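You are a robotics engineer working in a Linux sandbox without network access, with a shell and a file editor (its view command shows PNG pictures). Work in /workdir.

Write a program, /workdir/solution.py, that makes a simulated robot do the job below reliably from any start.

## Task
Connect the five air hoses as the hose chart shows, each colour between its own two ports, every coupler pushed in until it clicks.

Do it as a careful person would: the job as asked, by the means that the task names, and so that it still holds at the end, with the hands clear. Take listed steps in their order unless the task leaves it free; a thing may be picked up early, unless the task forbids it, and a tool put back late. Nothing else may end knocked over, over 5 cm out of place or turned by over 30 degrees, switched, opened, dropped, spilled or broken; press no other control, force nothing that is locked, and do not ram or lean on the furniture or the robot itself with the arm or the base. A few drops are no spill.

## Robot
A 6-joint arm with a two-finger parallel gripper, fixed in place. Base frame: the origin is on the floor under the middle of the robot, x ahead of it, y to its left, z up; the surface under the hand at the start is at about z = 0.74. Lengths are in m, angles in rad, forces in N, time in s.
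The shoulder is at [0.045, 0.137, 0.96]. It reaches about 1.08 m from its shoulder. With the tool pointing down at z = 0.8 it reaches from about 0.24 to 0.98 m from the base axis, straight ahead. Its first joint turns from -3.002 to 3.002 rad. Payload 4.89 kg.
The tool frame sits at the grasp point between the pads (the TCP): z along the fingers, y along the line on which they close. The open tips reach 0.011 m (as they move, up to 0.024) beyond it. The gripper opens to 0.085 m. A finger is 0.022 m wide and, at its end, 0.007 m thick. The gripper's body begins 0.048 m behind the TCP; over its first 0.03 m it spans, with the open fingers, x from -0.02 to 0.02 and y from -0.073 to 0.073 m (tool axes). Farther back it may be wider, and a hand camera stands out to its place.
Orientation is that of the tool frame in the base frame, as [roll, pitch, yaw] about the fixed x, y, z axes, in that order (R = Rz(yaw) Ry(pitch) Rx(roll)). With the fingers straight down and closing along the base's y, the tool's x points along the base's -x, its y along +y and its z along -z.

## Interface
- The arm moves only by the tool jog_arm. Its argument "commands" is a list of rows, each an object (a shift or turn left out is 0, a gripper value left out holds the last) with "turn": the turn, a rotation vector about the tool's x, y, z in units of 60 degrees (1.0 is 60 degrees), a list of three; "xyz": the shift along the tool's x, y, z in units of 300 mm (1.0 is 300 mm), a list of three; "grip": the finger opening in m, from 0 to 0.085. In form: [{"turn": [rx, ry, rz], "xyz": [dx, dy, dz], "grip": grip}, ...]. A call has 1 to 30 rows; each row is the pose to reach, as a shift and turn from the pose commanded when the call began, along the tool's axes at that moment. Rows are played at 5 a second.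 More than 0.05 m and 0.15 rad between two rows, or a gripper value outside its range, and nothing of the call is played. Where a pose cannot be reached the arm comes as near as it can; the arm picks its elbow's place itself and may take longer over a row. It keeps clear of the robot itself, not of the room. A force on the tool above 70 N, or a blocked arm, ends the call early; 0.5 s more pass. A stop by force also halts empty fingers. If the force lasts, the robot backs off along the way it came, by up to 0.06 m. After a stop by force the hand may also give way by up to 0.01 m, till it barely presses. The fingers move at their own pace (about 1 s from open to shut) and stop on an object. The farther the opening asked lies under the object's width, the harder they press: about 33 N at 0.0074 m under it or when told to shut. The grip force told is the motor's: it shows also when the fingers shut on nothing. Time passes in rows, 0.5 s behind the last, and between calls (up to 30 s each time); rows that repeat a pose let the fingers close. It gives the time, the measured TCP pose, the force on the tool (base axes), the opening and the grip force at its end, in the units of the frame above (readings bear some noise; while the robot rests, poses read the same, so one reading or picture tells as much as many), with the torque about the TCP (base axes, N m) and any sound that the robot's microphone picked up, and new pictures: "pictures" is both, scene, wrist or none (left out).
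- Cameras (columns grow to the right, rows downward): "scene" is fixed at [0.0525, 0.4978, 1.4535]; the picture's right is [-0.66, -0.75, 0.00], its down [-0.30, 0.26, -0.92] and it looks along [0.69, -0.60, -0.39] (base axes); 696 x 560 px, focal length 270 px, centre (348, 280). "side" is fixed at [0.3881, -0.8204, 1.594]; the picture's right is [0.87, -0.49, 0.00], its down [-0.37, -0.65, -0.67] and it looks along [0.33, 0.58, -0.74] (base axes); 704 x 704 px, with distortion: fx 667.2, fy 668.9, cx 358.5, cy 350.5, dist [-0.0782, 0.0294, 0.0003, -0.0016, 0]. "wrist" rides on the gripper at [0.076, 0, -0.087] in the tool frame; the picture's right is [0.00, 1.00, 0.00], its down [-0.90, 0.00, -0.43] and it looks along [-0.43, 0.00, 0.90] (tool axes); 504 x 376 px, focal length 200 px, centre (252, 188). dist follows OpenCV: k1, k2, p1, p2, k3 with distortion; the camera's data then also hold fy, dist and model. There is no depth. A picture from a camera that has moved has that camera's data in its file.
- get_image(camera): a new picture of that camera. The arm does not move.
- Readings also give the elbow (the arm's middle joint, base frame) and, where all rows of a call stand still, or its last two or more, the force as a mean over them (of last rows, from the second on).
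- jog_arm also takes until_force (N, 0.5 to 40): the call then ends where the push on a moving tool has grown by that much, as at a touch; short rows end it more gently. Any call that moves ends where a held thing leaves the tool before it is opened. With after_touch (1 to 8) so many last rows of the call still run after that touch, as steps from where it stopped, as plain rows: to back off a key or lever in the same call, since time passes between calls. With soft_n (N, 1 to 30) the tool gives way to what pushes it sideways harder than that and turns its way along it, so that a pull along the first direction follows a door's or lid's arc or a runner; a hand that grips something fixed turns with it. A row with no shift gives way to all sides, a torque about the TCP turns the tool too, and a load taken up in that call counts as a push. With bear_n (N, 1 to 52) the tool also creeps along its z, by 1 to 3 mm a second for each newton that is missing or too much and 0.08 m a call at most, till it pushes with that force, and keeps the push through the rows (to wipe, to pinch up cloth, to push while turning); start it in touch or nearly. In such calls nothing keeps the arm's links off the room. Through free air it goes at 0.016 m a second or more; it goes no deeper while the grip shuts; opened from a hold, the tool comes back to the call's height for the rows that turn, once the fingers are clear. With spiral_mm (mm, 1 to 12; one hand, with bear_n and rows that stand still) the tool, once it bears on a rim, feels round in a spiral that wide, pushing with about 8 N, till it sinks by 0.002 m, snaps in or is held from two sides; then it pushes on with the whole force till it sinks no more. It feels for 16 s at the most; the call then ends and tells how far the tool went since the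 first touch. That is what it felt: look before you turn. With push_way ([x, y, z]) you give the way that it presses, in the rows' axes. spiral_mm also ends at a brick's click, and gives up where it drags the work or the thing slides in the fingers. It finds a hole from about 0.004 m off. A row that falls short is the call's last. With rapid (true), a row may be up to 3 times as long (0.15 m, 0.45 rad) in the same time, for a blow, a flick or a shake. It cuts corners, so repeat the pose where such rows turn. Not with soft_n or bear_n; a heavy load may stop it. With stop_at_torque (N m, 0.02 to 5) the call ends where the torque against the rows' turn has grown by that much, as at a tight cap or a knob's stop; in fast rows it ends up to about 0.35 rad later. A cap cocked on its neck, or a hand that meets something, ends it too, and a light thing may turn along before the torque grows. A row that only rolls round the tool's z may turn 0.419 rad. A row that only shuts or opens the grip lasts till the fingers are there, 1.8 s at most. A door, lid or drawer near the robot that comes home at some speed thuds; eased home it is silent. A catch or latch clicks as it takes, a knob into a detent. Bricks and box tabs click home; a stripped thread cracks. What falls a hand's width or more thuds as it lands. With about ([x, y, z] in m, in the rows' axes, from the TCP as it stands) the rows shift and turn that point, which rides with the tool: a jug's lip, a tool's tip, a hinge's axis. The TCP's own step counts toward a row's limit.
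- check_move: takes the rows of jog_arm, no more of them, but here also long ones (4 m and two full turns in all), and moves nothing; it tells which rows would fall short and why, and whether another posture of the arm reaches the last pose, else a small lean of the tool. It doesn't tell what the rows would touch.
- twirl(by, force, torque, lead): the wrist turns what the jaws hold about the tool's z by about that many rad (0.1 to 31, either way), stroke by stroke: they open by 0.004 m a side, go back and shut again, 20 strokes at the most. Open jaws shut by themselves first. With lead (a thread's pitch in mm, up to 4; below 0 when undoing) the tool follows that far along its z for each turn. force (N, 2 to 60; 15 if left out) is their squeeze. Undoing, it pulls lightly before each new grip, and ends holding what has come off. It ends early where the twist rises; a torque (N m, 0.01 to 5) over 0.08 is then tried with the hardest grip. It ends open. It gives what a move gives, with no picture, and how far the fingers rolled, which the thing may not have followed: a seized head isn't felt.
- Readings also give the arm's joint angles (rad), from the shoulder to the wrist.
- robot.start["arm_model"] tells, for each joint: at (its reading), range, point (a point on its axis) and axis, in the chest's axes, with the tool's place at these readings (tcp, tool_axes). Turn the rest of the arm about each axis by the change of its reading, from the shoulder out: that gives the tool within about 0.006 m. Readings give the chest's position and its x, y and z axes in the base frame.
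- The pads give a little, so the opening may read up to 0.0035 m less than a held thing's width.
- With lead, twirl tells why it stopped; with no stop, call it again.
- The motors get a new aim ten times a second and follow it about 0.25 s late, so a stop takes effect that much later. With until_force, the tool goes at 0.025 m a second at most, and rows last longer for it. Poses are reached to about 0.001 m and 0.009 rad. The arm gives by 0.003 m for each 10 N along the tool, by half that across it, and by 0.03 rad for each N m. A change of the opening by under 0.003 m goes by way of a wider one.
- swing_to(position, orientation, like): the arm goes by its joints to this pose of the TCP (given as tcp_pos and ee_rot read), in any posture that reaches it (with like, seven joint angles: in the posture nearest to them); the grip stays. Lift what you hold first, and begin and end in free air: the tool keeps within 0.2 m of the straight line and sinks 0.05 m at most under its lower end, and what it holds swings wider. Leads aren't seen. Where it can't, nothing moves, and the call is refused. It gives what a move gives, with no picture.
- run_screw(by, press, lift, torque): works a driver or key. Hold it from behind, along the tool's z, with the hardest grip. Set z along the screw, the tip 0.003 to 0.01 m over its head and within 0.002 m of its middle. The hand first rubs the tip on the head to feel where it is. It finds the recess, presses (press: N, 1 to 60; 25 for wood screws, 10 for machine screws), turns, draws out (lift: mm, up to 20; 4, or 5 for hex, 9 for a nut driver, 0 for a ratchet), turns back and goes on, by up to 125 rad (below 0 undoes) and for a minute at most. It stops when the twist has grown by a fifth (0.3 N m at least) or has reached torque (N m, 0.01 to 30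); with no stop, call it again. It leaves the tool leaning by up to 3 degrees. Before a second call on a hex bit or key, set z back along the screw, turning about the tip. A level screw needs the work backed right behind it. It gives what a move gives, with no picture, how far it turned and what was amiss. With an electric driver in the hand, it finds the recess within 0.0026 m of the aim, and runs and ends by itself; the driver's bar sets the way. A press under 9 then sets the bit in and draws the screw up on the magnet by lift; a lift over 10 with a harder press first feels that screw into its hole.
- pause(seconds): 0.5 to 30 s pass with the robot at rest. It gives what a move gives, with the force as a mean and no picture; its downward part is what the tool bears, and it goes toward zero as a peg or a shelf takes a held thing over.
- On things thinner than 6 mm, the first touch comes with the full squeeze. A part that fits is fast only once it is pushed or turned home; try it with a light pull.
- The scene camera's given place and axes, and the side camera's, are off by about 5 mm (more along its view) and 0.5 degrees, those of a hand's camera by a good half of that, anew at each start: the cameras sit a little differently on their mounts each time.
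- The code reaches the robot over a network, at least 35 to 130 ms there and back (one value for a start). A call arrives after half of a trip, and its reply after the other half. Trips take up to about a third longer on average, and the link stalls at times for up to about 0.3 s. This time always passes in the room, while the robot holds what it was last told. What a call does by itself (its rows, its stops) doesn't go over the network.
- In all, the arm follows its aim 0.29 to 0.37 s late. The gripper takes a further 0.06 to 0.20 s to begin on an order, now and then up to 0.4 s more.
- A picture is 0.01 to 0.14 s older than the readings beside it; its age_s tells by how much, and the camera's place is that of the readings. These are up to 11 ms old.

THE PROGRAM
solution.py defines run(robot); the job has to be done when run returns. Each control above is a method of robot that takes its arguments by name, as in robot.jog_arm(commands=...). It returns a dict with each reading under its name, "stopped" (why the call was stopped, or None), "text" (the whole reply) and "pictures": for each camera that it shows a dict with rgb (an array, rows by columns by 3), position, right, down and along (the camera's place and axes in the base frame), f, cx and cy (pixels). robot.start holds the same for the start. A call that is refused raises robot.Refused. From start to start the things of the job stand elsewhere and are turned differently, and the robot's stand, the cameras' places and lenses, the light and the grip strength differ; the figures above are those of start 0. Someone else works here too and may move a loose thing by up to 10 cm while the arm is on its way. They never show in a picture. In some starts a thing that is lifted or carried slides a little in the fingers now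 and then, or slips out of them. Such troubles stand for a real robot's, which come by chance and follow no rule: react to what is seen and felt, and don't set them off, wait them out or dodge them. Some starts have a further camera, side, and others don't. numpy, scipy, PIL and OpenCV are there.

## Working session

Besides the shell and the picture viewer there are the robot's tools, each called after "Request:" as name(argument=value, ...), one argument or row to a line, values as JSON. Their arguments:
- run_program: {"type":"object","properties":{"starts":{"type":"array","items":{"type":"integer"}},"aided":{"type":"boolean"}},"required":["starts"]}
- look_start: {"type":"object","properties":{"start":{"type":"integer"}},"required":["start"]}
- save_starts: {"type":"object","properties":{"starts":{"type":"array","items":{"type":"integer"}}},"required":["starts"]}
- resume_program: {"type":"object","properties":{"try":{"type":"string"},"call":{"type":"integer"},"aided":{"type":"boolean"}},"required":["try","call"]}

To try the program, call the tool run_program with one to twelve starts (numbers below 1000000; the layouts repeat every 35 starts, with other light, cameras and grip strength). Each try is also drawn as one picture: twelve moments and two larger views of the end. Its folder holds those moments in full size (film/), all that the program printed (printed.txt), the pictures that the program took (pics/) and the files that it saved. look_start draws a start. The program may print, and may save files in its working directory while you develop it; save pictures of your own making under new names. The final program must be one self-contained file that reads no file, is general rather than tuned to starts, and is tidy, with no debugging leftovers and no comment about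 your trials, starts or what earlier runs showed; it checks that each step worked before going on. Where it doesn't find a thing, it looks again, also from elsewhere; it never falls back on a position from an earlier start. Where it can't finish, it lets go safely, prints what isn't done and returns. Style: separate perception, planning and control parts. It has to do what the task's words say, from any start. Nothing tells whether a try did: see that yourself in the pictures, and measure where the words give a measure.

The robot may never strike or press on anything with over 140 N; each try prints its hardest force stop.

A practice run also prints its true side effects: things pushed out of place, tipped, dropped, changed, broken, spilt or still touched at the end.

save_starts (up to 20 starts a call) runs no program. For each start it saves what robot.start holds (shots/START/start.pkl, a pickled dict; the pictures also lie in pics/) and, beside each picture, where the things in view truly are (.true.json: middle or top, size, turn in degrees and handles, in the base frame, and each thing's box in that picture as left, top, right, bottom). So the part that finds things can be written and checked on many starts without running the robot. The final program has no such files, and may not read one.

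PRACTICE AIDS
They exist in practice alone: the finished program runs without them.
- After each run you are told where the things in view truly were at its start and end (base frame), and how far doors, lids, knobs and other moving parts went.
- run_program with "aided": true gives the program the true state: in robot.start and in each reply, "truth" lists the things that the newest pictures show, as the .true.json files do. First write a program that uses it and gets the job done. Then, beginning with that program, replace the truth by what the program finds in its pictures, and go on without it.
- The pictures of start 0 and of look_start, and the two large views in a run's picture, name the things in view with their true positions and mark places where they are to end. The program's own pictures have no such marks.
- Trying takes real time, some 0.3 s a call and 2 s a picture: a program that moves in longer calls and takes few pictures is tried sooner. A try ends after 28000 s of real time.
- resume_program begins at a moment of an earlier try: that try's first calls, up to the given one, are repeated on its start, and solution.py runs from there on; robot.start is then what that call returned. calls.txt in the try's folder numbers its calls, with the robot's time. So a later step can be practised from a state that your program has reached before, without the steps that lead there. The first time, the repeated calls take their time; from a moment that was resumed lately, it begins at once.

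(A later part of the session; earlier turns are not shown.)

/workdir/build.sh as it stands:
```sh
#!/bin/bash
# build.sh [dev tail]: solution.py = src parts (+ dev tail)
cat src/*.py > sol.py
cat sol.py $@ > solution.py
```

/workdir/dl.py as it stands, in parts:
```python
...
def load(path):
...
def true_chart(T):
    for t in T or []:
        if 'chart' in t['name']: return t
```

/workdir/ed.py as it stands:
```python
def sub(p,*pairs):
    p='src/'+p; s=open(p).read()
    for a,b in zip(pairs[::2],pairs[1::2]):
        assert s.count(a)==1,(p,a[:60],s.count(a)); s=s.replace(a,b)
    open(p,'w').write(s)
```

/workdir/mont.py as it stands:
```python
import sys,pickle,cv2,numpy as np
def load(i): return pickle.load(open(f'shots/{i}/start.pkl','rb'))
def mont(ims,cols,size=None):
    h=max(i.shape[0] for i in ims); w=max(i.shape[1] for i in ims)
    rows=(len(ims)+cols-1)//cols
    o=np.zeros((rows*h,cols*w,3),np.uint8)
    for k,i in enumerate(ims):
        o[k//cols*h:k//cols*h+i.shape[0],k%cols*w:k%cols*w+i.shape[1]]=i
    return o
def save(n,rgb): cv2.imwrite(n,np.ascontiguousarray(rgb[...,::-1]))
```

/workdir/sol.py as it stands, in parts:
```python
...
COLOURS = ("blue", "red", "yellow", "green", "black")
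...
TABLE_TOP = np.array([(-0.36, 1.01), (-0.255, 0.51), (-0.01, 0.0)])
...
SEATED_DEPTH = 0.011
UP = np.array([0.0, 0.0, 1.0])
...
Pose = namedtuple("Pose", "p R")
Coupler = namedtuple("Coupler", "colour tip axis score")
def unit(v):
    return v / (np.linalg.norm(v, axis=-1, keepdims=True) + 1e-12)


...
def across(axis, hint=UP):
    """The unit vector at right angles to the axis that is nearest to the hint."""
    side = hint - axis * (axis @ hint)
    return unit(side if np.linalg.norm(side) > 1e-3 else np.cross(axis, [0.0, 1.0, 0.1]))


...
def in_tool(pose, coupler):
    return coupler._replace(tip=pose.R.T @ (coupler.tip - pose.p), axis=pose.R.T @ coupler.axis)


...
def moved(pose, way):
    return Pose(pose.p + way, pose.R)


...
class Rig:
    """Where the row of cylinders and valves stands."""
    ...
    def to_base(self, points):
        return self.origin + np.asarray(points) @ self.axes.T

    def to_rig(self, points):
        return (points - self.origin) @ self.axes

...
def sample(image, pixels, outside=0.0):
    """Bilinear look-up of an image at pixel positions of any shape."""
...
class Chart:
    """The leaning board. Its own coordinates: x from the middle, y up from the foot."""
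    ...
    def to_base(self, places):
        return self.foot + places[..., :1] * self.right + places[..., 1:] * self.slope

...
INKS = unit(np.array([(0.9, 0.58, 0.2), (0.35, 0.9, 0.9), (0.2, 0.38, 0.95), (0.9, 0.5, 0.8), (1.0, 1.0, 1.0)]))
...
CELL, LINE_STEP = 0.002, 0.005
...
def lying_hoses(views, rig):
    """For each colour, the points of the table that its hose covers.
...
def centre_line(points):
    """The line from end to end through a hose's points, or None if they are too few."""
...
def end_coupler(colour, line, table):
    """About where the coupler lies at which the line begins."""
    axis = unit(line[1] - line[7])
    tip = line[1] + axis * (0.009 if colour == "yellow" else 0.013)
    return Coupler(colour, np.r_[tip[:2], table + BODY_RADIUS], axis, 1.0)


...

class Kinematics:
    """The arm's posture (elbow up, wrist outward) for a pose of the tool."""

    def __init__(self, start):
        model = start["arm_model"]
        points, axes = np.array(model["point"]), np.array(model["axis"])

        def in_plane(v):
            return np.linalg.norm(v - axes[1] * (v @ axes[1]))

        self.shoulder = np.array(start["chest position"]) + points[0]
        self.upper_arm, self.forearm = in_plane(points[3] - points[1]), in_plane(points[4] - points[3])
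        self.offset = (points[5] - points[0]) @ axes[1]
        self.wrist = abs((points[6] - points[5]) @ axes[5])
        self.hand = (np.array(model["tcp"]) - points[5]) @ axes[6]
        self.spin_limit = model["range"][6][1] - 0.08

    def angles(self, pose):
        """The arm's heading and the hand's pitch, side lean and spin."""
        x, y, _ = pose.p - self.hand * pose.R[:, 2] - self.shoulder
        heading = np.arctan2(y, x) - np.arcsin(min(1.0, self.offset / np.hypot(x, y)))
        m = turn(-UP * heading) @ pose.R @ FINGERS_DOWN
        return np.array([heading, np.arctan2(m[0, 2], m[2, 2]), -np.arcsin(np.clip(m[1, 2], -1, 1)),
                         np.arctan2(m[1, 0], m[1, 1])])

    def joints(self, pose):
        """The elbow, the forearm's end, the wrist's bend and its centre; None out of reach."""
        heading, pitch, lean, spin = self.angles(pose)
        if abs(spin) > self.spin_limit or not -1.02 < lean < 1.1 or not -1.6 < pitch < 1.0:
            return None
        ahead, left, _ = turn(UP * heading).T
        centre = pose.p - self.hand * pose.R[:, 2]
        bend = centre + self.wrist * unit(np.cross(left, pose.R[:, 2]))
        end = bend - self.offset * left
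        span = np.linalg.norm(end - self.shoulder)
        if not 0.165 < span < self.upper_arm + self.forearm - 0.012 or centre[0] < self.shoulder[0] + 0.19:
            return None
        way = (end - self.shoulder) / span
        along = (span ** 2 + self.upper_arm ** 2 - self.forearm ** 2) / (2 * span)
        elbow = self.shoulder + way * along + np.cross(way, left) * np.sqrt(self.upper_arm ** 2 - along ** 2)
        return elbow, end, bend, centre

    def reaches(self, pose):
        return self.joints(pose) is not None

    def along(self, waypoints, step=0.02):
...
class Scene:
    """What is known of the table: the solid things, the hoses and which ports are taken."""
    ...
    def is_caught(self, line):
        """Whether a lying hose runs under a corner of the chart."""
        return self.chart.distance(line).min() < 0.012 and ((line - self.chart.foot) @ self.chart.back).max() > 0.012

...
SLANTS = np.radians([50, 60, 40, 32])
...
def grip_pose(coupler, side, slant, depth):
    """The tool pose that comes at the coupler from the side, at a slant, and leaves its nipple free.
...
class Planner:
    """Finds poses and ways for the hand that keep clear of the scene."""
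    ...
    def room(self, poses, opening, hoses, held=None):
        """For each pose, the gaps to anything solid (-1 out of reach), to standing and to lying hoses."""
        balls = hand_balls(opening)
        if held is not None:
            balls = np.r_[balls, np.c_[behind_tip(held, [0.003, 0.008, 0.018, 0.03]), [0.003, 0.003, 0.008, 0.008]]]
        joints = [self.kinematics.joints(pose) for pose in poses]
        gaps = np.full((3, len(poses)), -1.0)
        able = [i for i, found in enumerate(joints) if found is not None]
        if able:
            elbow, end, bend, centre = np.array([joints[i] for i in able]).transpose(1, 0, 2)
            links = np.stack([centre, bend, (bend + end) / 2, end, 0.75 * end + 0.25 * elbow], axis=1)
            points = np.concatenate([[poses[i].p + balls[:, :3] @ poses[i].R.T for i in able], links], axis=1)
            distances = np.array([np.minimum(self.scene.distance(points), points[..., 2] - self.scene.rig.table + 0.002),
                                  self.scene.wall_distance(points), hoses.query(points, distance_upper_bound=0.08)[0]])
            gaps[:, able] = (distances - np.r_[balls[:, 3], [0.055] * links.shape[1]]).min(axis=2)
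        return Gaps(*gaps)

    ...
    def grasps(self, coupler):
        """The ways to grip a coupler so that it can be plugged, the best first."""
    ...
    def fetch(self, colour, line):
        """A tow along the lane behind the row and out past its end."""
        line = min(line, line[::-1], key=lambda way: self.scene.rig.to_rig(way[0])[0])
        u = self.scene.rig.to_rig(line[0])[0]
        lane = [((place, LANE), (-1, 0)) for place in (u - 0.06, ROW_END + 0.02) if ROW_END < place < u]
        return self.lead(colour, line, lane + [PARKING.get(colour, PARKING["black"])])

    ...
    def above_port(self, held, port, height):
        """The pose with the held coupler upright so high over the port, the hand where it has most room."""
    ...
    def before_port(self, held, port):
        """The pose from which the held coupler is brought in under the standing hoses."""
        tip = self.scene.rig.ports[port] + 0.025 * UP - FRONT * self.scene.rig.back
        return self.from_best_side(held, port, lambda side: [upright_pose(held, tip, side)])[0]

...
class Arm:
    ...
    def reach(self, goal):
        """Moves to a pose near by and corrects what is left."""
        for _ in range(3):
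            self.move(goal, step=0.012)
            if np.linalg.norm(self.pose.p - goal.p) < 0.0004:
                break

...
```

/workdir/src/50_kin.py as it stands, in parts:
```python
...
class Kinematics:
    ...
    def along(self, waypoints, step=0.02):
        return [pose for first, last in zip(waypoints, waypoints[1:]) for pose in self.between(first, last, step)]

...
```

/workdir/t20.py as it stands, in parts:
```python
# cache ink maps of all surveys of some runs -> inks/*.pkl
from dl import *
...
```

```bash
cd /workdir && python - <<'E'
from ed import sub
sub('src/50_kin.py','''    def joints(self, pose):
        """The elbow, the forearm's end, the wrist's bend and its centre; None out of reach."""
        heading, pitch, lean, spin = self.angles(pose)
        if abs(spin) > self.spin_limit or not -1.02 < lean < 1.1 or not -1.6 < pitch < 1.0:
            return None
''','''    def posture(self, pose):
        """The elbow, the forearm's end, the wrist's bend and its centre; and about how far the nearest limit is."""
        heading, pitch, lean, spin = self.angles(pose)
''','''        if not 0.165 < span < self.upper_arm + self.forearm - 0.012 or centre[0] < self.shoulder[0] + 0.19:
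            return None
''','','''np.sqrt(self.upper_arm ** 2 - along ** 2)
        return elbow, end, bend, centre

    def reaches(self, pose):
        return self.joints(pose) is not None
''','''np.sqrt(max(self.upper_arm ** 2 - along ** 2, 0))
        fold = np.pi + np.arctan2((elbow - end) @ ahead, (elbow - end)[2]) - pitch
        spare_turn = min(self.spin_limit - abs(spin), self.fold_limit - fold, lean + 0.97, 1.1 - lean, 1.0 - pitch)
        off_stand = np.linalg.norm(np.maximum(np.abs(end) - STAND, 0)) - 0.098
        off_shoulder = min(span - 0.18, centre[0] - self.shoulder[0] - 0.19)
        stretch = self.upper_arm + self.forearm - 0.012 - span
        return (elbow, end, bend, centre), min(0.2 * spare_turn, off_stand, off_shoulder, stretch)

    def slack(self, pose):
        return self.posture(pose)[1]

    def reaches(self, pose):
        return self.slack(pose) > 0
''','''        self.spin_limit = model["range"][6][1] - 0.08
''','''        self.fold_limit, self.spin_limit = model["range"][4][1] - 0.05, model["range"][6][1] - 0.08
''','''class Kinematics:''','''STAND = np.array([0.13, 0.2, 0.8])  # the upper front corner of the robot's own stand


class Kinematics:''')
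sub('src/55_plan.py','''        joints = [self.kinematics.joints(pose) for pose in poses]
''','''        postures = [self.kinematics.posture(pose) for pose in poses]
''','''        able = [i for i, found in enumerate(joints) if found is not None]
''','''        able = [i for i, (_, slack) in enumerate(postures) if slack > 0]
''','np.array([joints[i] for i in able])','np.array([postures[i][0] for i in able])')
E
./build.sh; cat > t25.py <<'E'
from t24 import *
print(collections.Counter((b[0][:30],b[4]) for b in B))
for b in B:
    if b[4]: print(b[0][-12:],b[2][1],b[2][3],round(b[3],3),K.angles(b[1]),round(K.slack(b[1]),3))
print(np.percentile([K.slack(b[1]) for b in B if 'body' in b[0]],[0,10,25,50,75,90,100]))
E
python t25.py; python t20.py runs/018_* runs/019_*; cat > t26.py <<'E'
from dl import *
import sol,collections,itertools
C=collections.Counter()
for f in sorted(glob.glob('inks/*.pkl')):
    o,y,out=pickle.load(open(f,'rb')); rig=Rig(o,y); call,ink,tc=out[0]; ink=ink.astype(np.float32)
    sol.table_ink=lambda v,g:ink.copy()
    cov=lying_hoses(None,rig); L={c:centre_line(cov[c]) for c in COLOURS}; o=[]
    for a,b in itertools.combinations(COLOURS,2):
        if L[a] is None or L[b] is None: continue
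        d,j=cKDTree(L[b]).query(L[a]); near=d<0.004
        lab,n=ndimage.label(near)
        for k in range(1,n+1):
            P=L[a][lab==k]; u=rig.to_rig(P); px=np.c_[(u[:,0]-TABLE_TOP[0,0]-.015)/CELL,(u[:,1]-TABLE_TOP[1,0]-.015)/CELL]
            I=unit(np.nan_to_num(sample(ink,px),posinf=0).mean(0)); ia,ib=INKS[COLOURS.index(a)],INKS[COLOURS.index(b)]
            s=((I-ib)@(ia-ib))/((ia-ib)@(ia-ib)); o.append(f'{a[:3]}/{b[:3]} {s:.2f}'); C[a,b,s>.5]+=1
    print(int(f.split('start')[1][:-4])%35,*o)
print(C)
E
python t26.py
```

```text
Counter({("the arm would meet the robot's", False): 176, ("the arm would meet the robot's", True): 28, ("the arm can't take that pose f", False): 16, ('joint 4 at its end (1 is at th', True): 14, ('joint 6 at its end (1 is at th', False): 9, ('joint 4 at its end (1 is at th', False): 1})
1 red/bla 0.92
0
2 red/yel 0.82
11 blu/gre 1.05 yel/bla 0.22
5 red/yel 0.81
6 red/yel 0.75 red/bla 0.66 yel/bla 0.31
7 blu/gre 0.46
10 red/yel 0.84
12 red/yel 0.75 red/bla 1.69
15 red/yel 0.86
13
27 red/bla 1.60 yel/bla 0.25
30 yel/bla 1.31
31
33 blu/gre 1.26
16 red/bla 0.26
3 red/bla 0.64 yel/bla 0.67
4 blu/gre 0.93 red/bla 1.45 yel/bla 0.18
8
9 blu/gre 0.92
0
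2 red/yel 0.83
5 red/yel 0.78
7 blu/gre 0.27
10 red/yel 0.86
15 red/yel 0.82
19 red/yel 0.78
23 red/bla 0.23
24 blu/gre 0.37 red/bla 0.24
30 yel/bla 1.47
31
33 blu/gre 1.21
1 red/bla 1.04
3 red/bla 0.76 yel/bla 0.90
4 blu/gre 1.23 red/bla 1.17 yel/bla 0.23
6 red/yel 0.79 red/bla 0.61 yel/bla 0.21
8
9 blu/gre 1.04
11 blu/gre 1.14 yel/bla 0.23
12 red/yel 0.74 red/bla 1.61
13
14
16 red/bla 0.34
17 yel/bla 1.35
4 blu/gre 1.41 red/bla 1.04 yel/bla 0.32
6 red/yel 0.73 red/bla 0.56 yel/bla 0.24
9 blu/gre 0.86
12 red/yel 0.79 red/bla 1.72
18 red/bla 0.19
20
21 red/yel 0.70 yel/bla 1.29
22 red/bla 0.24 red/bla 0.95
25 blu/gre 0.37
26 blu/gre 1.09 red/yel 0.85 red/yel 0.26
27 red/bla 1.63 yel/bla 0.24
28 red/yel 0.78 yel/bla 0.23
Counter({('red', 'yellow', np.True_): 18, ('red', 'black', np.True_): 16, ('blue', 'green', np.True_): 11, ('yellow', 'black', np.False_): 11, ('yellow', 'black', np.True_): 6, ('red', 'black', np.False_): 6, ('blue', 'green', np.False_): 4, ('red', 'yellow', np.False_): 1})Traceback (most recent call last):
  File "<stdin>", line 2, in <module>
  File "/workdir/ed.py", line 2, in sub
    p='src/'+p; s=open(p).read()
                  ~~~~^^^
FileNotFoundError: [Errno 2] No such file or directory: 'src/src/50_kin.py'
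Traceback (most recent call last):
  File "/workdir/t25.py", line 4, in <module>
    if b[4]: print(b[0][-12:],b[2][1],b[2][3],round(b[3],3),K.angles(b[1]),round(K.slack(b[1]),3))
                                                                                 ^^^^^^^
AttributeError: 'Kinematics' object has no attribute 'slack'
```

```bash
cd /workdir && python - <<'E'
from ed import sub
sub('50_kin.py','''    def joints(self, pose):
        """The elbow, the forearm's end, the wrist's bend and its centre; None out of reach."""
        heading, pitch, lean, spin = self.angles(pose)
        if abs(spin) > self.spin_limit or not -1.02 < lean < 1.1 or not -1.6 < pitch < 1.0:
            return None
''','''    def posture(self, pose):
        """The elbow, the forearm's end, the wrist's bend and its centre; and about how far the nearest limit is."""
        heading, pitch, lean, spin = self.angles(pose)
''','''        if not 0.165 < span < self.upper_arm + self.forearm - 0.012 or centre[0] < self.shoulder[0] + 0.19:
            return None
''','','''np.sqrt(self.upper_arm ** 2 - along ** 2)
        return elbow, end, bend, centre

    def reaches(self, pose):
        return self.joints(pose) is not None
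''','''np.sqrt(max(self.upper_arm ** 2 - along ** 2, 0))
        fold = np.pi + np.arctan2((elbow - end) @ ahead, (elbow - end)[2]) - pitch
        spare_turn = min(self.spin_limit - abs(spin), self.fold_limit - fold, lean + 0.97, 1.1 - lean, 1.0 - pitch)
        off_stand = np.linalg.norm(np.maximum(np.abs(end) - STAND, 0)) - 0.098
        off_shoulder = min(span - 0.18, centre[0] - self.shoulder[0] - 0.19)
        stretch = self.upper_arm + self.forearm - 0.012 - span
        return (elbow, end, bend, centre), min(0.2 * spare_turn, off_stand, off_shoulder, stretch)

    def slack(self, pose):
        return self.posture(pose)[1]

    def reaches(self, pose):
        return self.slack(pose) > 0
''','''        self.spin_limit = model["range"][6][1] - 0.08
''','''        self.fold_limit, self.spin_limit = model["range"][4][1] - 0.05, model["range"][6][1] - 0.08
''','''class Kinematics:''','''STAND = np.array([0.13, 0.2, 0.8])  # the upper front corner of the robot's own stand


class Kinematics:''')
sub('55_plan.py','''        joints = [self.kinematics.joints(pose) for pose in poses]
''','''        postures = [self.kinematics.posture(pose) for pose in poses]
''','''        able = [i for i, found in enumerate(joints) if found is not None]
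''','''        able = [i for i, (_, slack) in enumerate(postures) if slack > 0]
''','np.array([joints[i] for i in able])','np.array([postures[i][0] for i in able])')
E
./build.sh; python t25.py
```

```text
Counter({("the arm would meet the robot's", np.False_): 198, ("the arm can't take that pose f", np.False_): 16, ('joint 4 at its end (1 is at th', np.False_): 15, ('joint 6 at its end (1 is at th', np.False_): 9, ("the arm would meet the robot's", np.True_): 6})
robot's body [ 0.221 -0.001  0.873] [0.29  0.133 0.946] 0.183 [-0.004 -0.814 -0.337 -0.751] 0.003
robot's body [ 0.222 -0.011  0.866] [0.312 0.118 0.925] 0.188 [-0.065 -0.631 -0.665 -0.256] 0.008
robot's body [ 0.218 -0.034  0.868] [0.32  0.081 0.934] 0.186 [-0.212 -0.72   0.565 -0.134] 0.006
robot's body [ 0.229 -0.021  0.802] [0.306 0.104 0.882] 0.232 [-0.126 -0.924  0.737  0.47 ] 0.001
robot's body [0.217 0.018 0.872] [0.269 0.158 0.946] 0.181 [ 0.111 -0.84  -0.634 -0.996] 0.001
robot's body [0.218 0.022 0.867] [0.275 0.164 0.933] 0.185 [ 0.135 -0.72   0.138 -0.363] 0.005
[-0.254 -0.159 -0.078 -0.03  -0.027 -0.01   0.008]
```

```bash
cd /workdir && python - <<'E'
from ed import sub
sub('50_kin.py','''STAND = np.array([0.13, 0.2, 0.8])  # the upper front corner of the robot's own stand''','''STAND = np.array([(0.133, 0.2, 0.8), (0.133, 0.0, 0.88)])  # upper front corners of the robot's base and column''',
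'np.linalg.norm(np.maximum(np.abs(end) - STAND, 0)) - 0.098','np.linalg.norm(np.maximum(np.abs(end) - STAND, 0), axis=1).min() - 0.097','span - 0.18','span - 0.165')
E
./build.sh; python t25.py; cat > t27.py <<'E'
from dl import *
np.set_printoptions(suppress=True,precision=3,linewidth=200)
D=pickle.load(open('runs/019_start236/log.pkl','rb')); K=Kinematics(D['start'])
LL=pickle.load(open('lay.pkl','rb'))
for x,y in ((.577,.07),(.577,.12),(.577,.17),(.577,.22),(.627,.12)):
  rig=Rig([x,y,.74],-np.pi/2); sc=Scene(rig,Chart(np.array([1.,0,.74]),-np.pi/2),dict(blue=(2,3),red=(1,4),yellow=(0,6),green=(5,8),black=(7,9))); P=Planner(K,None,sc)
  for sl in SLANTS[:2]:
    o=[]
    for port in range(10):
        col=[c for c in COLOURS if port in sc.wiring[c]][0]
        c=Coupler(col,np.zeros(3),-UP,1.0); held=in_tool(grip_pose(c,across(UP),sl,0.009),c)
        seat=P.above_port(held,port,-SEATED_DEPTH); b=P.before_port(held,port); clear=moved(seat,-0.035*across(UP,seat.R[:,2])+0.008*UP)
        o.append('%d/%d/%d'%tuple(min(99,1e3*s) for s in (K.slack(seat),K.slack(clear),min(map(K.slack,K.along([clear,b]))))))
    print(x,y,round(np.degrees(sl)),*o)
E
python t27.py
```

```text
Counter({("the arm would meet the robot's", np.False_): 203, ("the arm can't take that pose f", np.False_): 16, ('joint 4 at its end (1 is at th', np.False_): 15, ('joint 6 at its end (1 is at th', np.False_): 9, ("the arm would meet the robot's", np.True_): 1})
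robot's body [ 0.096 -0.08   1.108] [ 0.259 -0.115  1.095] 0.172 [-1.148  0.132  0.435  0.089] 0.007
[-0.254 -0.159 -0.078 -0.018 -0.013 -0.01   0.007]
0.577 0.07 50 61/26/26 54/17/14 46/37/12 50/43/13 59/50/19 72/62/19 69/62/19 66/60/19 61/56/19 56/52/19
0.577 0.07 60 48/10/7 12/-12/4 6/6/9 3/-4/5 13/3/5 29/18/5 36/28/5 33/25/5 27/21/5 22/18/5
0.577 0.12 50 75/41/16 57/19/4 47/26/15 46/38/27 48/41/2 55/47/19 66/57/19 70/63/19 64/58/19 58/54/19
0.577 0.12 60 58/27/5 26/-2/-7 2/-14/1 3/-15/5 1/-6/5 9/0/5 23/12/5 38/29/5 31/24/5 24/19/5
0.577 0.17 50 98/67/6 60/24/22 52/17/12 47/32/29 46/37/15 47/40/28 52/44/19 61/52/19 68/62/19 60/56/19
0.577 0.17 60 74/56/5 46/8/5 9/-13/2 1/-13/13 4/-15/8 1/-15/5 5/-3/5 17/6/2 35/27/5 27/21/5
0.577 0.22 50 99/89/19 72/37/10 57/17/0 50/20/12 48/28/24 46/36/5 47/39/28 49/42/8 70/60/19 63/58/19
0.577 0.22 60 94/64/5 56/23/5 22/-6/4 7/-14/-3 2/-14/8 0/-12/3 2/-15/5 2/-5/5 27/16/5 30/23/5
0.627 0.12 50 99/92/25 99/74/15 89/64/5 84/62/29 85/64/49 92/71/65 86/78/62 80/73/59 72/66/55 64/60/52
0.627 0.12 60 89/73/7 80/46/3 51/20/2 43/16/8 45/17/11 52/25/18 57/39/27 51/42/24 42/34/20 32/26/17
```

```bash
cd /workdir && cat > t28.py <<'E'
# per run: the tows (stub) and, after each, extreme positions of the traced lines' ends
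import sys,re,glob,ast
for d in sys.argv[1:]:
    o=[]; last=None
    for l in open(d+'/log.txt'):
        if ' TOW ' in l:
            m=re.search(r'T\((\w+) ([\d.]+) r([\d.]+)',l); o.append(f"|{m[1][:3]}{'c' if m[3]=='0.0075' else 'h'}{m[2]}" if m else '|'+l.split()[3][:6]); last=1
        elif ' lines ' in l and last:
            last=0
            for m in re.finditer(r"\('(\w+)', (\d+), (\[.*?\]), (\[.*?\])\)",l):
                a,b=sorted((eval(m[3]),eval(m[4])))
                if a[0]<-100: o.append(f'{m[1][0]}{a[0]},{a[1]}')
    print(d[-3:],*o)
E
python t28.py runs/018_* runs/019_* | cut -c1-230
```

```text
176 |[yello y-233,-96 |[red r-246,54 y-234,-96 |[black r-231,54 y-235,-98 b-230,133
178 |[yello y-251,-85 |[black y-251,-81 b-231,106 |[red r-222,136 y-258,-88 b-258,133
179 |[yello y-237,-88 |[black y-238,-87 b-238,129
181 |[yello y-237,-86 |[red r-250,60 y-244,-86 |[black r-343,-9 y-243,-86 b-225,131
183 |[yello y-238,-92 |[red r-244,53 y-237,-90 |[black r-247,49 y-248,-98 b-236,133
184 |[yello y-241,-87 |[red r-126,66 y-248,-77 |[red r-108,103 y-247,-77 |[red r-121,96 y-249,-78 |[black r-120,95 y-250,-77 b-228,138
186 |[yello y-238,-86 |[red r-241,59 y-238,-85 |[black r-235,63 y-239,-84 b-233,139
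187 |[yello y-239,-88 |[red r-238,62 y-240,-87 |[black r-241,57 y-239,-88 b-182,0 |[black r-240,60 y-239,-88 b-225,-161
188 |[yello y-234,-88 |[red r-251,60 y-232,-86 |[black r-258,66 y-233,-88 b-233,127
189 |[yello |[yello y-241,-93 |[red r-242,60 y-240,-94 |[black r-247,68 y-246,-96 b-237,140
191 |[yello y-238,-85 |[red r-238,67 y-238,-80 |[black r-241,60 y-238,-82 b-231,144
192 |[yello y-238,-85 |[red r-245,55 y-334,-140 |[black r-263,49 y-337,-135 b-231,143
214 |yelc0.16 y-216,-94 |blah1.60 y-223,-92 b-236,136 |redh1.51 y-224,-93 b-237,136 |redh1.29 r-241,44 y-224,-94 b-237,135
216 |yelc0.16 y-213,-91 |redc0.16 r-248,60 y-227,-82 |blac0.69 r-343,43 y-225,-82 b-235,143 |redh0.48 r-264,-133 y-227,-82
219 |yelc0.16 y-218,-94 |redc0.69 r-248,58 y-229,-93 |blac0.16 r-242,53 y-230,-94 b-235,142
222 |yelc0.16 y-214,-92 |redc0.16 r-242,65 y-225,-91 |blah1.92 r-188,70 y-225,-90 b-195,233
228 |yelc0.16 y-217,-94 |redc0.16 r-240,61 y-227,-93 |blac0.70 r-276,56 y-227,-94 b-234,142
230 |yelc0.16 y-217,-98 |redc0.16 r-245,55 y-225,-98 |blah1.01 r-343,-4 y-242,-108 b-226,172 |blah0.48 r-342,-25 y-242,-108 b-251,-194 |redh0.48 r-274,-192 y-261,-125
231 |yelc0.16 y-219,-92 |redc0.16 r-246,57 y-222,-91 |blah0.85 r-296,56 y-233,-85 b-232,136
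232 |yelc0.16 y-217,-90 |redc0.16 r-246,65 y-232,-91 b-145,44 |blac0.75 r-240,41 y-233,-91 b-230,139
235 |yelc0.16 y-217,-93 |redc0.16 r-243,64 y-253,-117 |blac0.29 r-235,64 y-253,-117 b-226,136
236 |yelc0.70 y-217,-94 |redc0.16 r-239,57 y-295,-137 |blac0.16 r-237,55 y-296,-137 b-228,133
237 |yelc0.16 y-218,-94 |redc0.16 r-243,54 y-229,-93 |blah1.44 r-242,63 y-229,-92 b-228,133
238 |yelc0.16 y-217,-92 |redc0.16 r-241,59 y-217,-90 |blac0.16 r-267,65 y-218,-90 b-232,137
```

```bash
cd /workdir && cat > t29.py <<'E'
# all layouts' first surveys -> lines2.pkl
from dl import *
import sol
O={}
for f in sorted(glob.glob('inks/*.pkl')):
    r='runs/'+f[5:-4]; k=int(f.split('start')[1][:-4])%35
    o,y,out=pickle.load(open(f,'rb')); rig=Rig(o,y); call,ink,tc=out[0]; ink=ink.astype(np.float32)
    if k in (5,10,15) and k in O: continue
    sol.table_ink=lambda v,g:ink.copy()
    cov=lying_hoses(None,rig); D=pickle.load(open(r+'/log.pkl','rb')); ch=Chart(*pickle.load(open(r+'/chart.pkl','rb')))
    t=next((true_chart(e['truth']) for e in D['log'] if true_chart(e['truth'])),None)
    if t: ch=Chart(np.zeros(3),np.radians(t['yaw'])); ch=Chart(np.r_[t['centre'][:2],rig.table+0.002]-0.0968*ch.back,ch.yaw)
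    O[k]=dict(rig=rig,chart=ch,cov=cov,lines={c:centre_line(cov[c]) for c in COLOURS},start=D['start'])
for r,e in pickle.load(open('lines.pkl','rb')).items(): O.setdefault(int(r.split('start')[1])%35,e)
pickle.dump(dict(sorted(O.items())),open('lines2.pkl','wb')); print(len(O))
E
python t29.py; cat > t30.py <<'E'
from dl import *
O=pickle.load(open('lines2.pkl','rb')); np.set_printoptions(suppress=True)
W=dict(blue=(2,3),red=(1,4),yellow=(0,6),green=(5,8),black=(7,9))
def mk(e):
    sc=Scene(e['rig'],e['chart'],W); sc.clouds={c:np.r_[e["cov"][c],e["lines"][c]] for c in COLOURS}
    return sc,Planner(Kinematics(e['start']),Pose(np.array([.076,0,-.087]),np.array([[0,1,0],[-.9,0,-.43],[-.43,0,.9]]).T),sc)
def f(T,L):
    if T is None: return 'NONE'
    i=np.linalg.norm(L-T.point,axis=1).argmin(); return f's{min(i,len(L)-i)*5}'
if __name__=='__main__':
  for k,e in O.items():
    rig=e['rig']; sc,P=mk(e); L={c:min(l,l[::-1],key=lambda w:rig.to_rig(w[0])[0]) for c,l in e['lines'].items()}
    g=lambda c:' '.join('%.1f'%min([x.cost for x in P.grasps(end_coupler(c,l,rig.table))]+[9]) for l in (L[c],L[c][::-1]))
    o=[k,round(rig.origin[0],2),*[c[0]+'%d,%d'%tuple(rig.to_rig(L[c][0])[:2]*1e3) for c in ('black','red','yellow')],'| B',g('black'),f(P.fetch('black',L['black']),L['black'])]
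    sc.seated={7,9,5,8,2,3}
    o+=['| R',g('red'),f(P.fetch('red',L['red']),L['red']),'| Y',f(P.fetch('yellow',L['yellow']),L['yellow'])]
    sc.seated|={1,4}
    o+=[g('yellow'),f(P.fetch('yellow',L['yellow']),L['yellow'])]
    print(*o,flush=True)
E
timeout 560 python t30.py
```

```text
Traceback (most recent call last):
  File "/workdir/t29.py", line 10, in <module>
    cov=lying_hoses(None,rig); D=pickle.load(open(r+'/log.pkl','rb')); ch=Chart(*pickle.load(open(r+'/chart.pkl','rb')))
                                             ~~~~^^^^^^^^^^^^^^^^^^^
FileNotFoundError: [Errno 2] No such file or directory: 'runs/000_start1/log.pkl'
Traceback (most recent call last):
  File "/workdir/t30.py", line 2, in <module>
    O=pickle.load(open('lines2.pkl','rb')); np.set_printoptions(suppress=True)
                  ~~~~^^^^^^^^^^^^^^^^^^^
FileNotFoundError: [Errno 2] No such file or directory: 'lines2.pkl'
```

```bash
cd /workdir && ls inks | head -30 | tr '\n' ' '; sed -i "s#    if k in (5,10,15) and k in O: continue#    if k in (5,10,15) and k in O or not os.path.exists(r+'/log.pkl'): continue#" t29.py && python t29.py && timeout 540 python t30.py
```

```text
000_start1.pkl 000_start105.pkl 000_start107.pkl 000_start11.pkl 000_start110.pkl 000_start111.pkl 000_start112.pkl 000_start115.pkl 000_start117.pkl 000_start120.pkl 000_start13.pkl 000_start132.pkl 000_start135.pkl 000_start136.pkl 000_start138.pkl 000_start16.pkl 000_start3.pkl 000_start4.pkl 000_start8.pkl 000_start9.pkl 014_start140.pkl 014_start142.pkl 014_start145.pkl 014_start147.pkl 014_start150.pkl 014_start155.pkl 014_start159.pkl 014_start163.pkl 014_start164.pkl 014_start170.pkl 32
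0 0.73 b280,175 r31,197 y-21,110 | B 0.1 9.0 s60 | R 9.0 9.0 s15 | Y s20 9.0 9.0 s20
1 0.68 b251,193 r71,189 y81,70 | B 0.0 0.0 s15 | R 9.0 9.0 s15 | Y s20 9.0 9.0 NONE
2 0.68 b272,164 r111,115 y77,169 | B 0.0 0.0 s20 | R 9.0 9.0 NONE | Y s20 9.0 9.0 NONE
3 0.63 b270,162 r32,172 y-25,52 | B 0.9 0.0 s15 | R 9.0 9.0 s15 | Y s80 9.0 9.0 NONE
4 0.73 b156,57 r83,83 y-18,135 | B 1.5 0.0 NONE | R 9.0 9.0 s15 | Y s20 9.0 9.0 s20
5 0.73 b102,157 r-6,132 y-28,84 | B 0.0 0.7 s20 | R 1.0 9.0 s20 | Y s20 9.0 9.0 s20
6 0.58 b257,177 r91,162 y55,100 | B 0.1 0.0 s15 | R 9.0 9.0 s15 | Y s20 9.0 9.0 NONE
7 0.58 b243,163 r4,146 y137,83 | B 0.0 0.1 s20 | R 9.0 9.0 s15 | Y NONE 9.0 9.0 NONE
8 0.68 b186,187 r84,195 y14,152 | B 0.7 0.0 s15 | R 0.5 9.0 s15 | Y s20 9.0 9.0 NONE
9 0.68 b312,212 r111,131 y12,161 | B 0.0 0.0 s15 | R 9.0 9.0 s15 | Y s20 9.0 9.0 NONE
10 0.78 b210,96 r90,108 y78,213 | B 0.0 0.1 s20 | R 9.0 9.0 s15 | Y NONE 9.0 9.0 NONE
11 0.73 b313,122 r23,184 y-39,58 | B 0.1 0.0 s15 | R 9.0 9.0 s20 | Y s20 9.0 9.0 s20
12 0.73 b289,53 r10,139 y24,97 | B 9.0 0.0 s180 | R 9.0 9.0 s15 | Y s20 9.0 9.0 NONE
13 0.68 b200,176 r88,156 y61,68 | B 9.0 0.7 s15 | R 9.0 9.0 s15 | Y s20 9.0 9.0 NONE
14 0.73 b295,142 r65,154 y105,94 | B 1.3 0.1 s15 | R 9.0 9.0 s15 | Y s20 9.0 9.0 NONE
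15 0.73 b151,220 r-14,145 y109,174 | B 0.6 0.0 s15 | R 1.1 9.0 s15 | Y s20 9.0 9.0 NONE
16 0.73 b263,156 r105,118 y-7,65 | B 0.0 0.0 s20 | R 9.0 9.0 s15 | Y s20 9.0 9.0 s20
17 0.73 b283,192 r134,208 y33,80 | B 0.1 0.0 s20 | R 9.0 9.0 s15 | Y s20 9.0 9.0 NONE
18 0.68 b185,114 r47,202 y-64,70 | B 0.0 0.0 s15 | R 9.0 9.0 s15 | Y s20 9.0 9.0 s20
19 0.58 b168,157 r-13,152 y-12,121 | B 0.1 0.0 s60 | R 9.0 9.0 s15 | Y s20 9.0 9.0 NONE
20 0.58 b197,169 r102,174 y27,159 | B 1.3 0.0 s20 | R 1.1 9.0 s20 | Y s20 9.0 9.0 NONE
21 0.68 b270,151 r57,153 y9,83 | B 0.9 0.0 s15 | R 1.1 9.0 s15 | Y s20 9.0 9.0 NONE
22 0.68 b207,163 r117,199 y34,90 | B 0.7 0.0 s15 | R 9.0 9.0 s20 | Y s20 9.0 9.0 NONE
23 0.58 b216,210 r79,194 y76,80 | B 0.0 0.0 s15 | R 9.0 9.0 s15 | Y s20 9.0 9.0 NONE
24 0.63 b167,100 r15,194 y-5,60 | B 0.0 0.0 s15 | R 1.0 9.0 s15 | Y s20 9.0 9.0 NONE
25 0.73 b165,183 r-25,128 y77,85 | B 0.0 0.7 s15 | R 9.0 9.0 s15 | Y s20 9.0 9.0 NONE
26 0.63 b173,224 r-6,217 y90,164 | B 0.0 0.0 s15 | R 9.0 9.0 s15 | Y s20 9.0 9.0 NONE
27 0.73 b188,28 r56,164 y-11,122 | B 9.0 0.0 s60 | R 9.0 9.0 s15 | Y s20 9.0 9.0 NONE
28 0.68 b218,183 r106,162 y92,97 | B 0.1 0.0 s15 | R 9.0 9.0 s15 | Y s20 9.0 9.0 NONE
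30 0.68 b430,71 r85,137 y133,87 | B 1.1 0.0 NONE | R 9.0 9.0 s15 | Y NONE 9.0 9.0 NONE
31 0.73 b92,190 r-6,174 y-40,113 | B 1.4 0.0 s60 | R 9.0 9.0 s15 | Y s20 9.0 9.0 s20
33 0.78 b290,87 r2,182 y109,79 | B 1.7 0.0 s15 | R 9.0 9.0 s20 | Y s20 9.0 9.0 NONE
```

```bash
cd /workdir
cat ct.py xl.sh dev_x2.py; python - <<'E'
from t30 import *
for k in (5,10,15):
    e=O[k]; ch=e['chart']; rig=e['rig']; col='red' if k==10 else 'black'; L=e['lines'][col]
    y=(L-ch.foot)@ch.back
    if y[0]>y[-1]: L,y=L[::-1],y[::-1]
    i=np.argmax(y>0); out=ch.right*np.sign((L[i]-ch.foot)@ch.right); c=ch.foot+.21*out
    print(k,'corner',c.round(3),'rig',(rig.to_rig(c)*1e3).round(),'out',out.round(2)); print((((L-c)@np.array([out,ch.back]).T)*1e3).round().astype(int)[::-4].tolist())
E
```

```text
# ct.py RUNNO cam tag[,tag] -> montage of pictures with these tags, one row per start
from dl import *
ims=[]; tags=sys.argv[3].split(',')
for r in sorted(glob.glob(f'runs/{sys.argv[1]}_start*')):
    D=pickle.load(open(r+'/log.pkl','rb'))
    for t in tags:
        E=[e for e in D['log'] if e['tag']==t and sys.argv[2] in e['pictures']]
        im=cv2.imdecode(E[-1]['pictures'][sys.argv[2]]['png'],1) if E else np.zeros((376,504,3),np.uint8)
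        if sys.argv[2]=='side' and E:
            p=E[-1]['pictures']['side']; q=(np.array(E[-1]['tcp_pos'])-p['position'])@np.array([p[k] for k in('right','down','along')]).T; c=(p['cx']+p['f']*q[0]/q[2],p['cy']+p['f']*q[1]/q[2])
            im=cv2.resize(cv2.getRectSubPix(im,(168,125),c),(504,376),interpolation=cv2.INTER_CUBIC)
        cv2.putText(im,f"{r.split('start')[1]} {t}",(5,20),0,.6,(255,0,255),2); ims.append(im)
save('v/a.png',mont(ims,len(tags)))
#!/bin/bash
for d in runs/$1_start*; do grep -E "^[0-9]+ [0-9]+ X|Error" $d/log.txt | sed -E 's/^([0-9]+) [0-9]+ X/\1/; s/ +/ /g; s/\. / /g; s/\.\]/]/g' | cut -c1-${2:-100}; done
def fork_pose(corner,out,back,psi,w,pitch):
    A=np.array([out,back,UP]); hand=np.cross(out,back)[2]
    n=np.cos(psi)*out+np.sin(psi)*back; t=np.sin(psi)*out-np.cos(psi)*back
    rho=np.arcsin(0.011/(w+0.008)); n=n*np.cos(rho)+UP*np.sin(rho)
    y=n*np.sign(np.cross(t,n)@-UP); R=np.array([t,y,np.cross(t,y)]).T
    R=turn(np.cross(UP,-back)*pitch)@R
    balls=hand_balls(round(w,4)); pts=balls[:,:3]@R.T@A.T; r=balls[:,3]; isA=balls[:,1]*(y@n)>0; tips=r==0
    z=0.0007-pts[tips,2].min(); face=pts[:,1]-(pts[:,2]+z)*np.tan(Chart.LEAN)
    yy=-0.002-face[tips&~isA].max(); x=-pts[tips&isA&((face+yy>0)|(psi==0)),0].min()
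    return Pose(corner+np.array([x,yy,z])@A,R)
def fork_steps(corner,out,back,d,kin):
    steps=[]
    for xb in np.r_[np.arange(-d+0.018,0.012,-0.006),0.012,0.008,0.004,0,-0.004]:
        psi=np.arctan2(0.024,xb); w=max(np.hypot(0.024,xb)//0.004*0.004,0.024)
        steps.append((next(p for p in (fork_pose(corner,out,back,psi,w,q) for q in np.arange(0,0.7,0.05)) if kin.reaches(moved(p,0.01*back))),w))
    return steps
def _EXP(job,arm,ch,out,d,P,note,L,i,col):
    steps=fork_steps(P(0,0,0),out,ch.back,d,arm.kinematics); p,w=steps[0]
    flat=next(q for q in (fork_pose(P(0,0,0),out,ch.back,0,w,q) for q in np.arange(0,0.7,0.05)) if arm.kinematics.reaches(moved(q,0.01*ch.back))); first=moved(flat,-0.055*out)
    job.go(moved(first,0.05*UP),w); arm.move(moved(first,0.015*UP),step=0.01); arm.move(first,step=0.002,until_force=5); note('down',True)
    arm.move(moved(flat,0.005*out),moved(p,0.005*out),step=0.003); note('lined',True)
    for k,(p,w) in enumerate(steps):
        arm.move(p,step=0.002); arm.set_grip(w)
        if k%3==2: note('fork',k==len(steps)//3*3-4)
    note('shut',True)
    p=steps[-1][0]; arm.shift(0.02*out,step=0.003); note('out',True)
    arm.shift(0.02*out-0.02*ch.back,step=0.003); note('forward',True)
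5 corner [ 0.929 -0.264  0.742] rig [384. 201.   2.] out [-0.24 -0.97  0.  ]
[[105, 100], [88, 90], [72, 79], [54, 71], [36, 63], [18, 54], [0, 46], [-14, 32], [-27, 17], [-39, 1], [-54, -12], [-71, -22], [-88, -33], [-104, -44], [-123, -50], [-143, -53], [-161, -61], [-178, -71], [-196, -81], [-214, -89], [-232, -95], [-249, -107]]
10 corner [ 0.983 -0.255  0.742] rig [425. 207.   2.] out [-0.05 -1.    0.  ]
[[66, 68], [49, 57], [36, 42], [21, 29], [7, 16], [-6, 1], [-22, -10], [-39, -20], [-56, -30], [-74, -38], [-92, -46], [-111, -52], [-130, -58], [-148, -64], [-168, -70], [-187, -74], [-206, -79], [-225, -85], [-244, -92], [-262, -98], [-282, -102], [-301, -107], [-319, -114]]
15 corner [ 0.907 -0.197  0.742] rig [268. 180.   2.] out [-0.26  0.97 -0.  ]
[[102, 69], [86, 58], [67, 52], [49, 44], [30, 37], [11, 32], [-7, 22], [-20, 8], [-34, -6], [-51, -16], [-70, -24], [-86, -35], [-103, -46], [-120, -57], [-139, -62], [-157, -69], [-175, -78], [-190, -91], [-206, -103], [-223, -113], [-239, -125], [-256, -134]]
```

```bash
cd /workdir && python ct.py 017 wrist down,out,end
```

```text
(no output)
```

View /workdir/v/a.png

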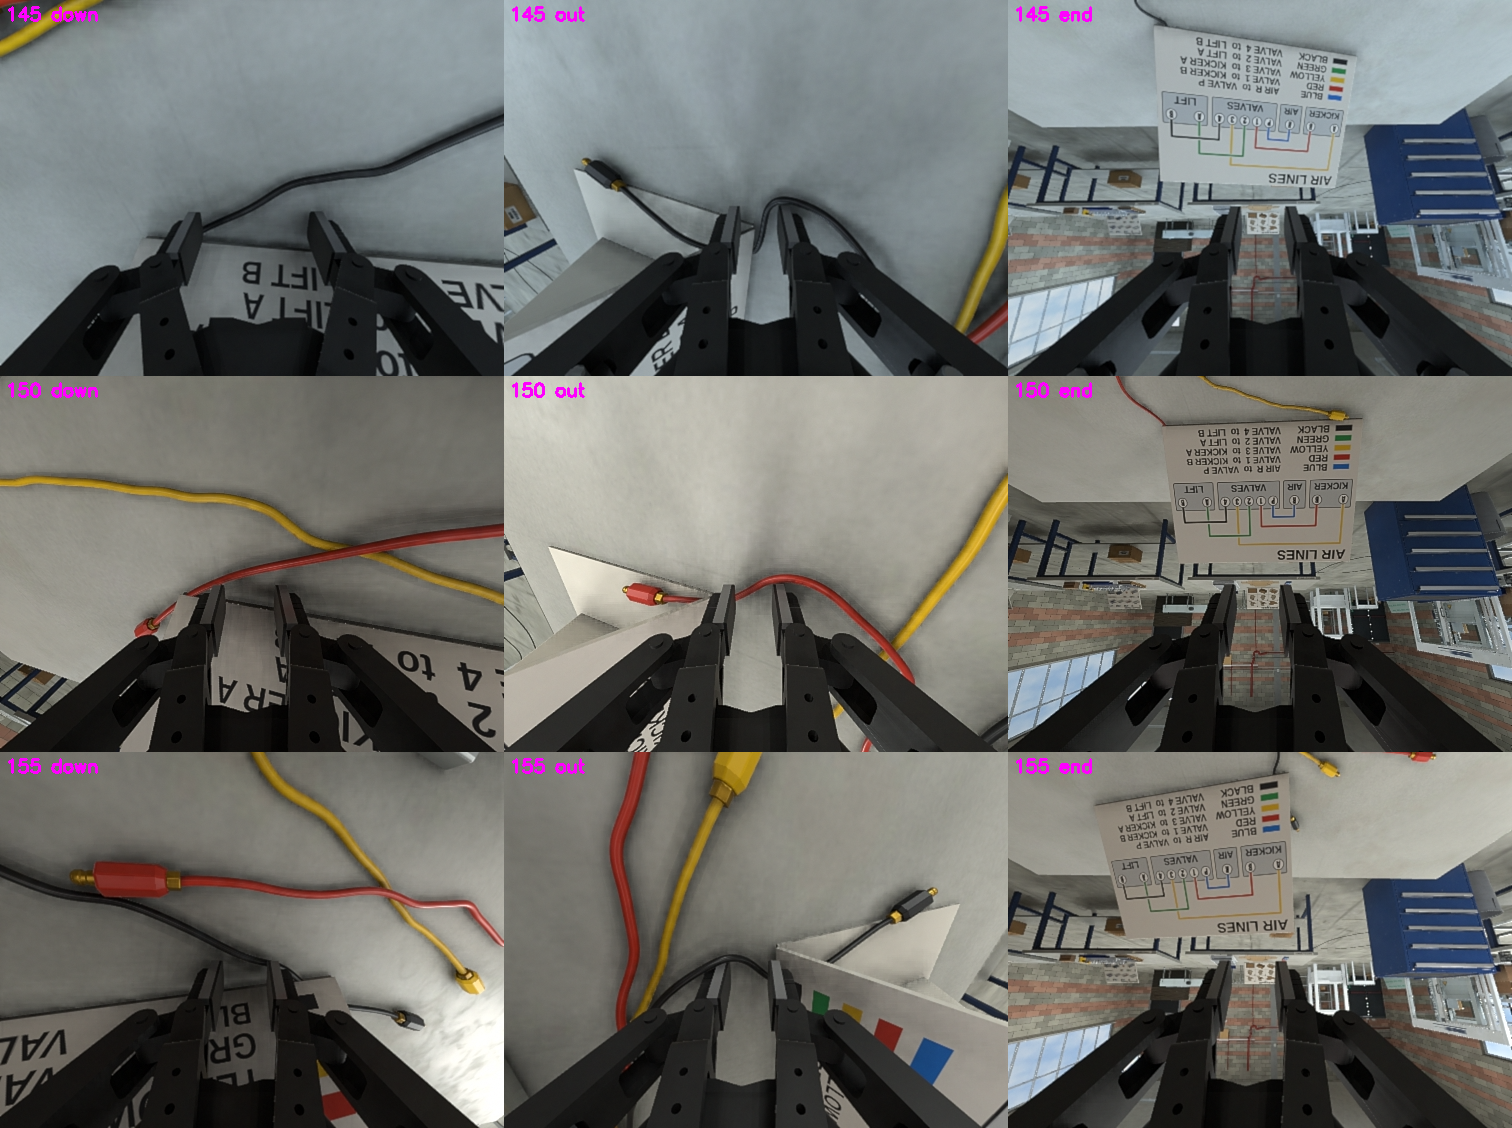

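```bash
cd /workdir && grep -n "def hose_offset" -A22 src/30_hose.py; cat ed.py; cat > t31.py <<'E'
from t30 import *
for k in (6,20,3,1,0,33):
    e=O[k]; rig=e['rig']; sc,P=mk(e); sc.clouds={c:np.zeros((0,3)) for c in COLOURS}; sc.seated={7,9,5,8,2,3}; o=[]
    def g(c,u,v,a): return min([x.cost for x in P.grasps(Coupler(c,rig.to_base((u,v,.0075)),rig.axes@[-np.cos(a),-np.sin(a),0],1))]+[9])
    print(k,rig.origin.round(2),'red',*['%d:'%(u*1e3)+'/'.join('%.1f'%g('red',u,.12,a) for a in(-.4,0,.4)) for u in (-.06,-.1,-.14)],end=' ')
    sc.seated|={1,4}
    print('yel',*['%d:'%(u*1e3)+'/'.join('%.1f'%g('yellow',u,-.08,a) for a in(.6,1.0,1.4)) for u in (-.1,-.14,-.18)],flush=True)
E
timeout 550 python t31.py
```

```text
135:def hose_offset(view, colour, point, way, radius):
136-    """The step across its way from the point to the middle of a lying hose or coupler; None if it is not there."""
137-    offsets = np.linspace(-0.01, 0.01, 41)[:, None] * np.cross(UP, way)
138-    line = point + offsets[:, None] + np.linspace(-0.006, 0.006, 7)[:, None] * way
139-
140-    def colour_at(*sides):
141-        strips = line + np.multiply.outer(sides, np.cross(UP, way))[:, None, None]
142-        return sample(view.maps[colour], view.project(strips)).mean(axis=(0, 2))
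143-
144-    flanks = radius + np.array([0.0005, 0.0015, 0.0025])
145-    ridge = colour_at(*np.linspace(0.001 - radius, radius - 0.001, 9)) - colour_at(*flanks, *-flanks)
146-    return offsets[ridge.argmax()] if ridge.max() > 0.25 else None
147-
148-
149-def seat_lift(views, coupler):
150-    """By how much a coupler that should be seated is seen to stand too high; inf if it is gone.
151-
152-    The best view decides, as other hoses may hang in front of it.
153-    """
154-    lifts = np.arange(-0.003, 0.0121, 0.0005)
155-    tips, axes = coupler.tip + lifts[:, None] * UP, np.tile(coupler.axis, (len(lifts), 1))
156-    patches = patches_at(views, coupler.colour, behind_tip(coupler, GRIP_AT), 0.032, 3000, 3)
157-    if not patches:
def sub(p,*pairs):
    p='src/'+p; s=open(p).read()
    for a,b in zip(pairs[::2],pairs[1::2]):
        assert s.count(a)==1,(p,a[:60],s.count(a)); s=s.replace(a,b)
    open(p,'w').write(s)
6 [0.58 0.12 0.74] red -60:0.1/1.1/0.5 -100:0.1/1.1/0.4 -140:0.1/0.3/0.1 yel -100:0.3/0.4/0.4 -140:0.1/0.5/0.1 -180:0.1/0.4/0.0
20 [0.58 0.12 0.74] red -60:0.1/1.1/0.5 -100:0.1/1.1/0.4 -140:0.1/0.3/0.1 yel -100:0.3/0.4/0.4 -140:0.1/0.5/0.1 -180:0.1/0.4/0.0
3 [0.63 0.07 0.74] red -60:0.0/1.1/0.5 -100:0.0/0.7/0.3 -140:0.0/0.2/0.1 yel -100:0.3/0.3/0.4 -140:0.1/0.4/0.1 -180:0.1/0.2/0.0
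1 [0.68 0.17 0.74] red -60:0.3/9.0/0.6 -100:0.2/9.0/0.5 -140:0.3/0.4/0.2 yel -100:0.3/0.5/0.4 -140:0.1/0.6/0.1 -180:0.2/0.4/0.0
0 [0.73 0.07 0.74] red -60:0.0/1.1/0.5 -100:0.1/0.8/0.4 -140:0.0/0.2/0.1 yel -100:0.3/0.3/0.4 -140:0.1/0.4/0.1 -180:0.1/0.2/0.0
33 [0.78 0.12 0.74] red -60:0.2/9.0/0.6 -100:0.1/9.0/0.5 -140:0.1/0.3/0.1 yel -100:0.3/0.4/0.4 -140:0.1/0.5/0.1 -180:0.1/0.3/0.0
```

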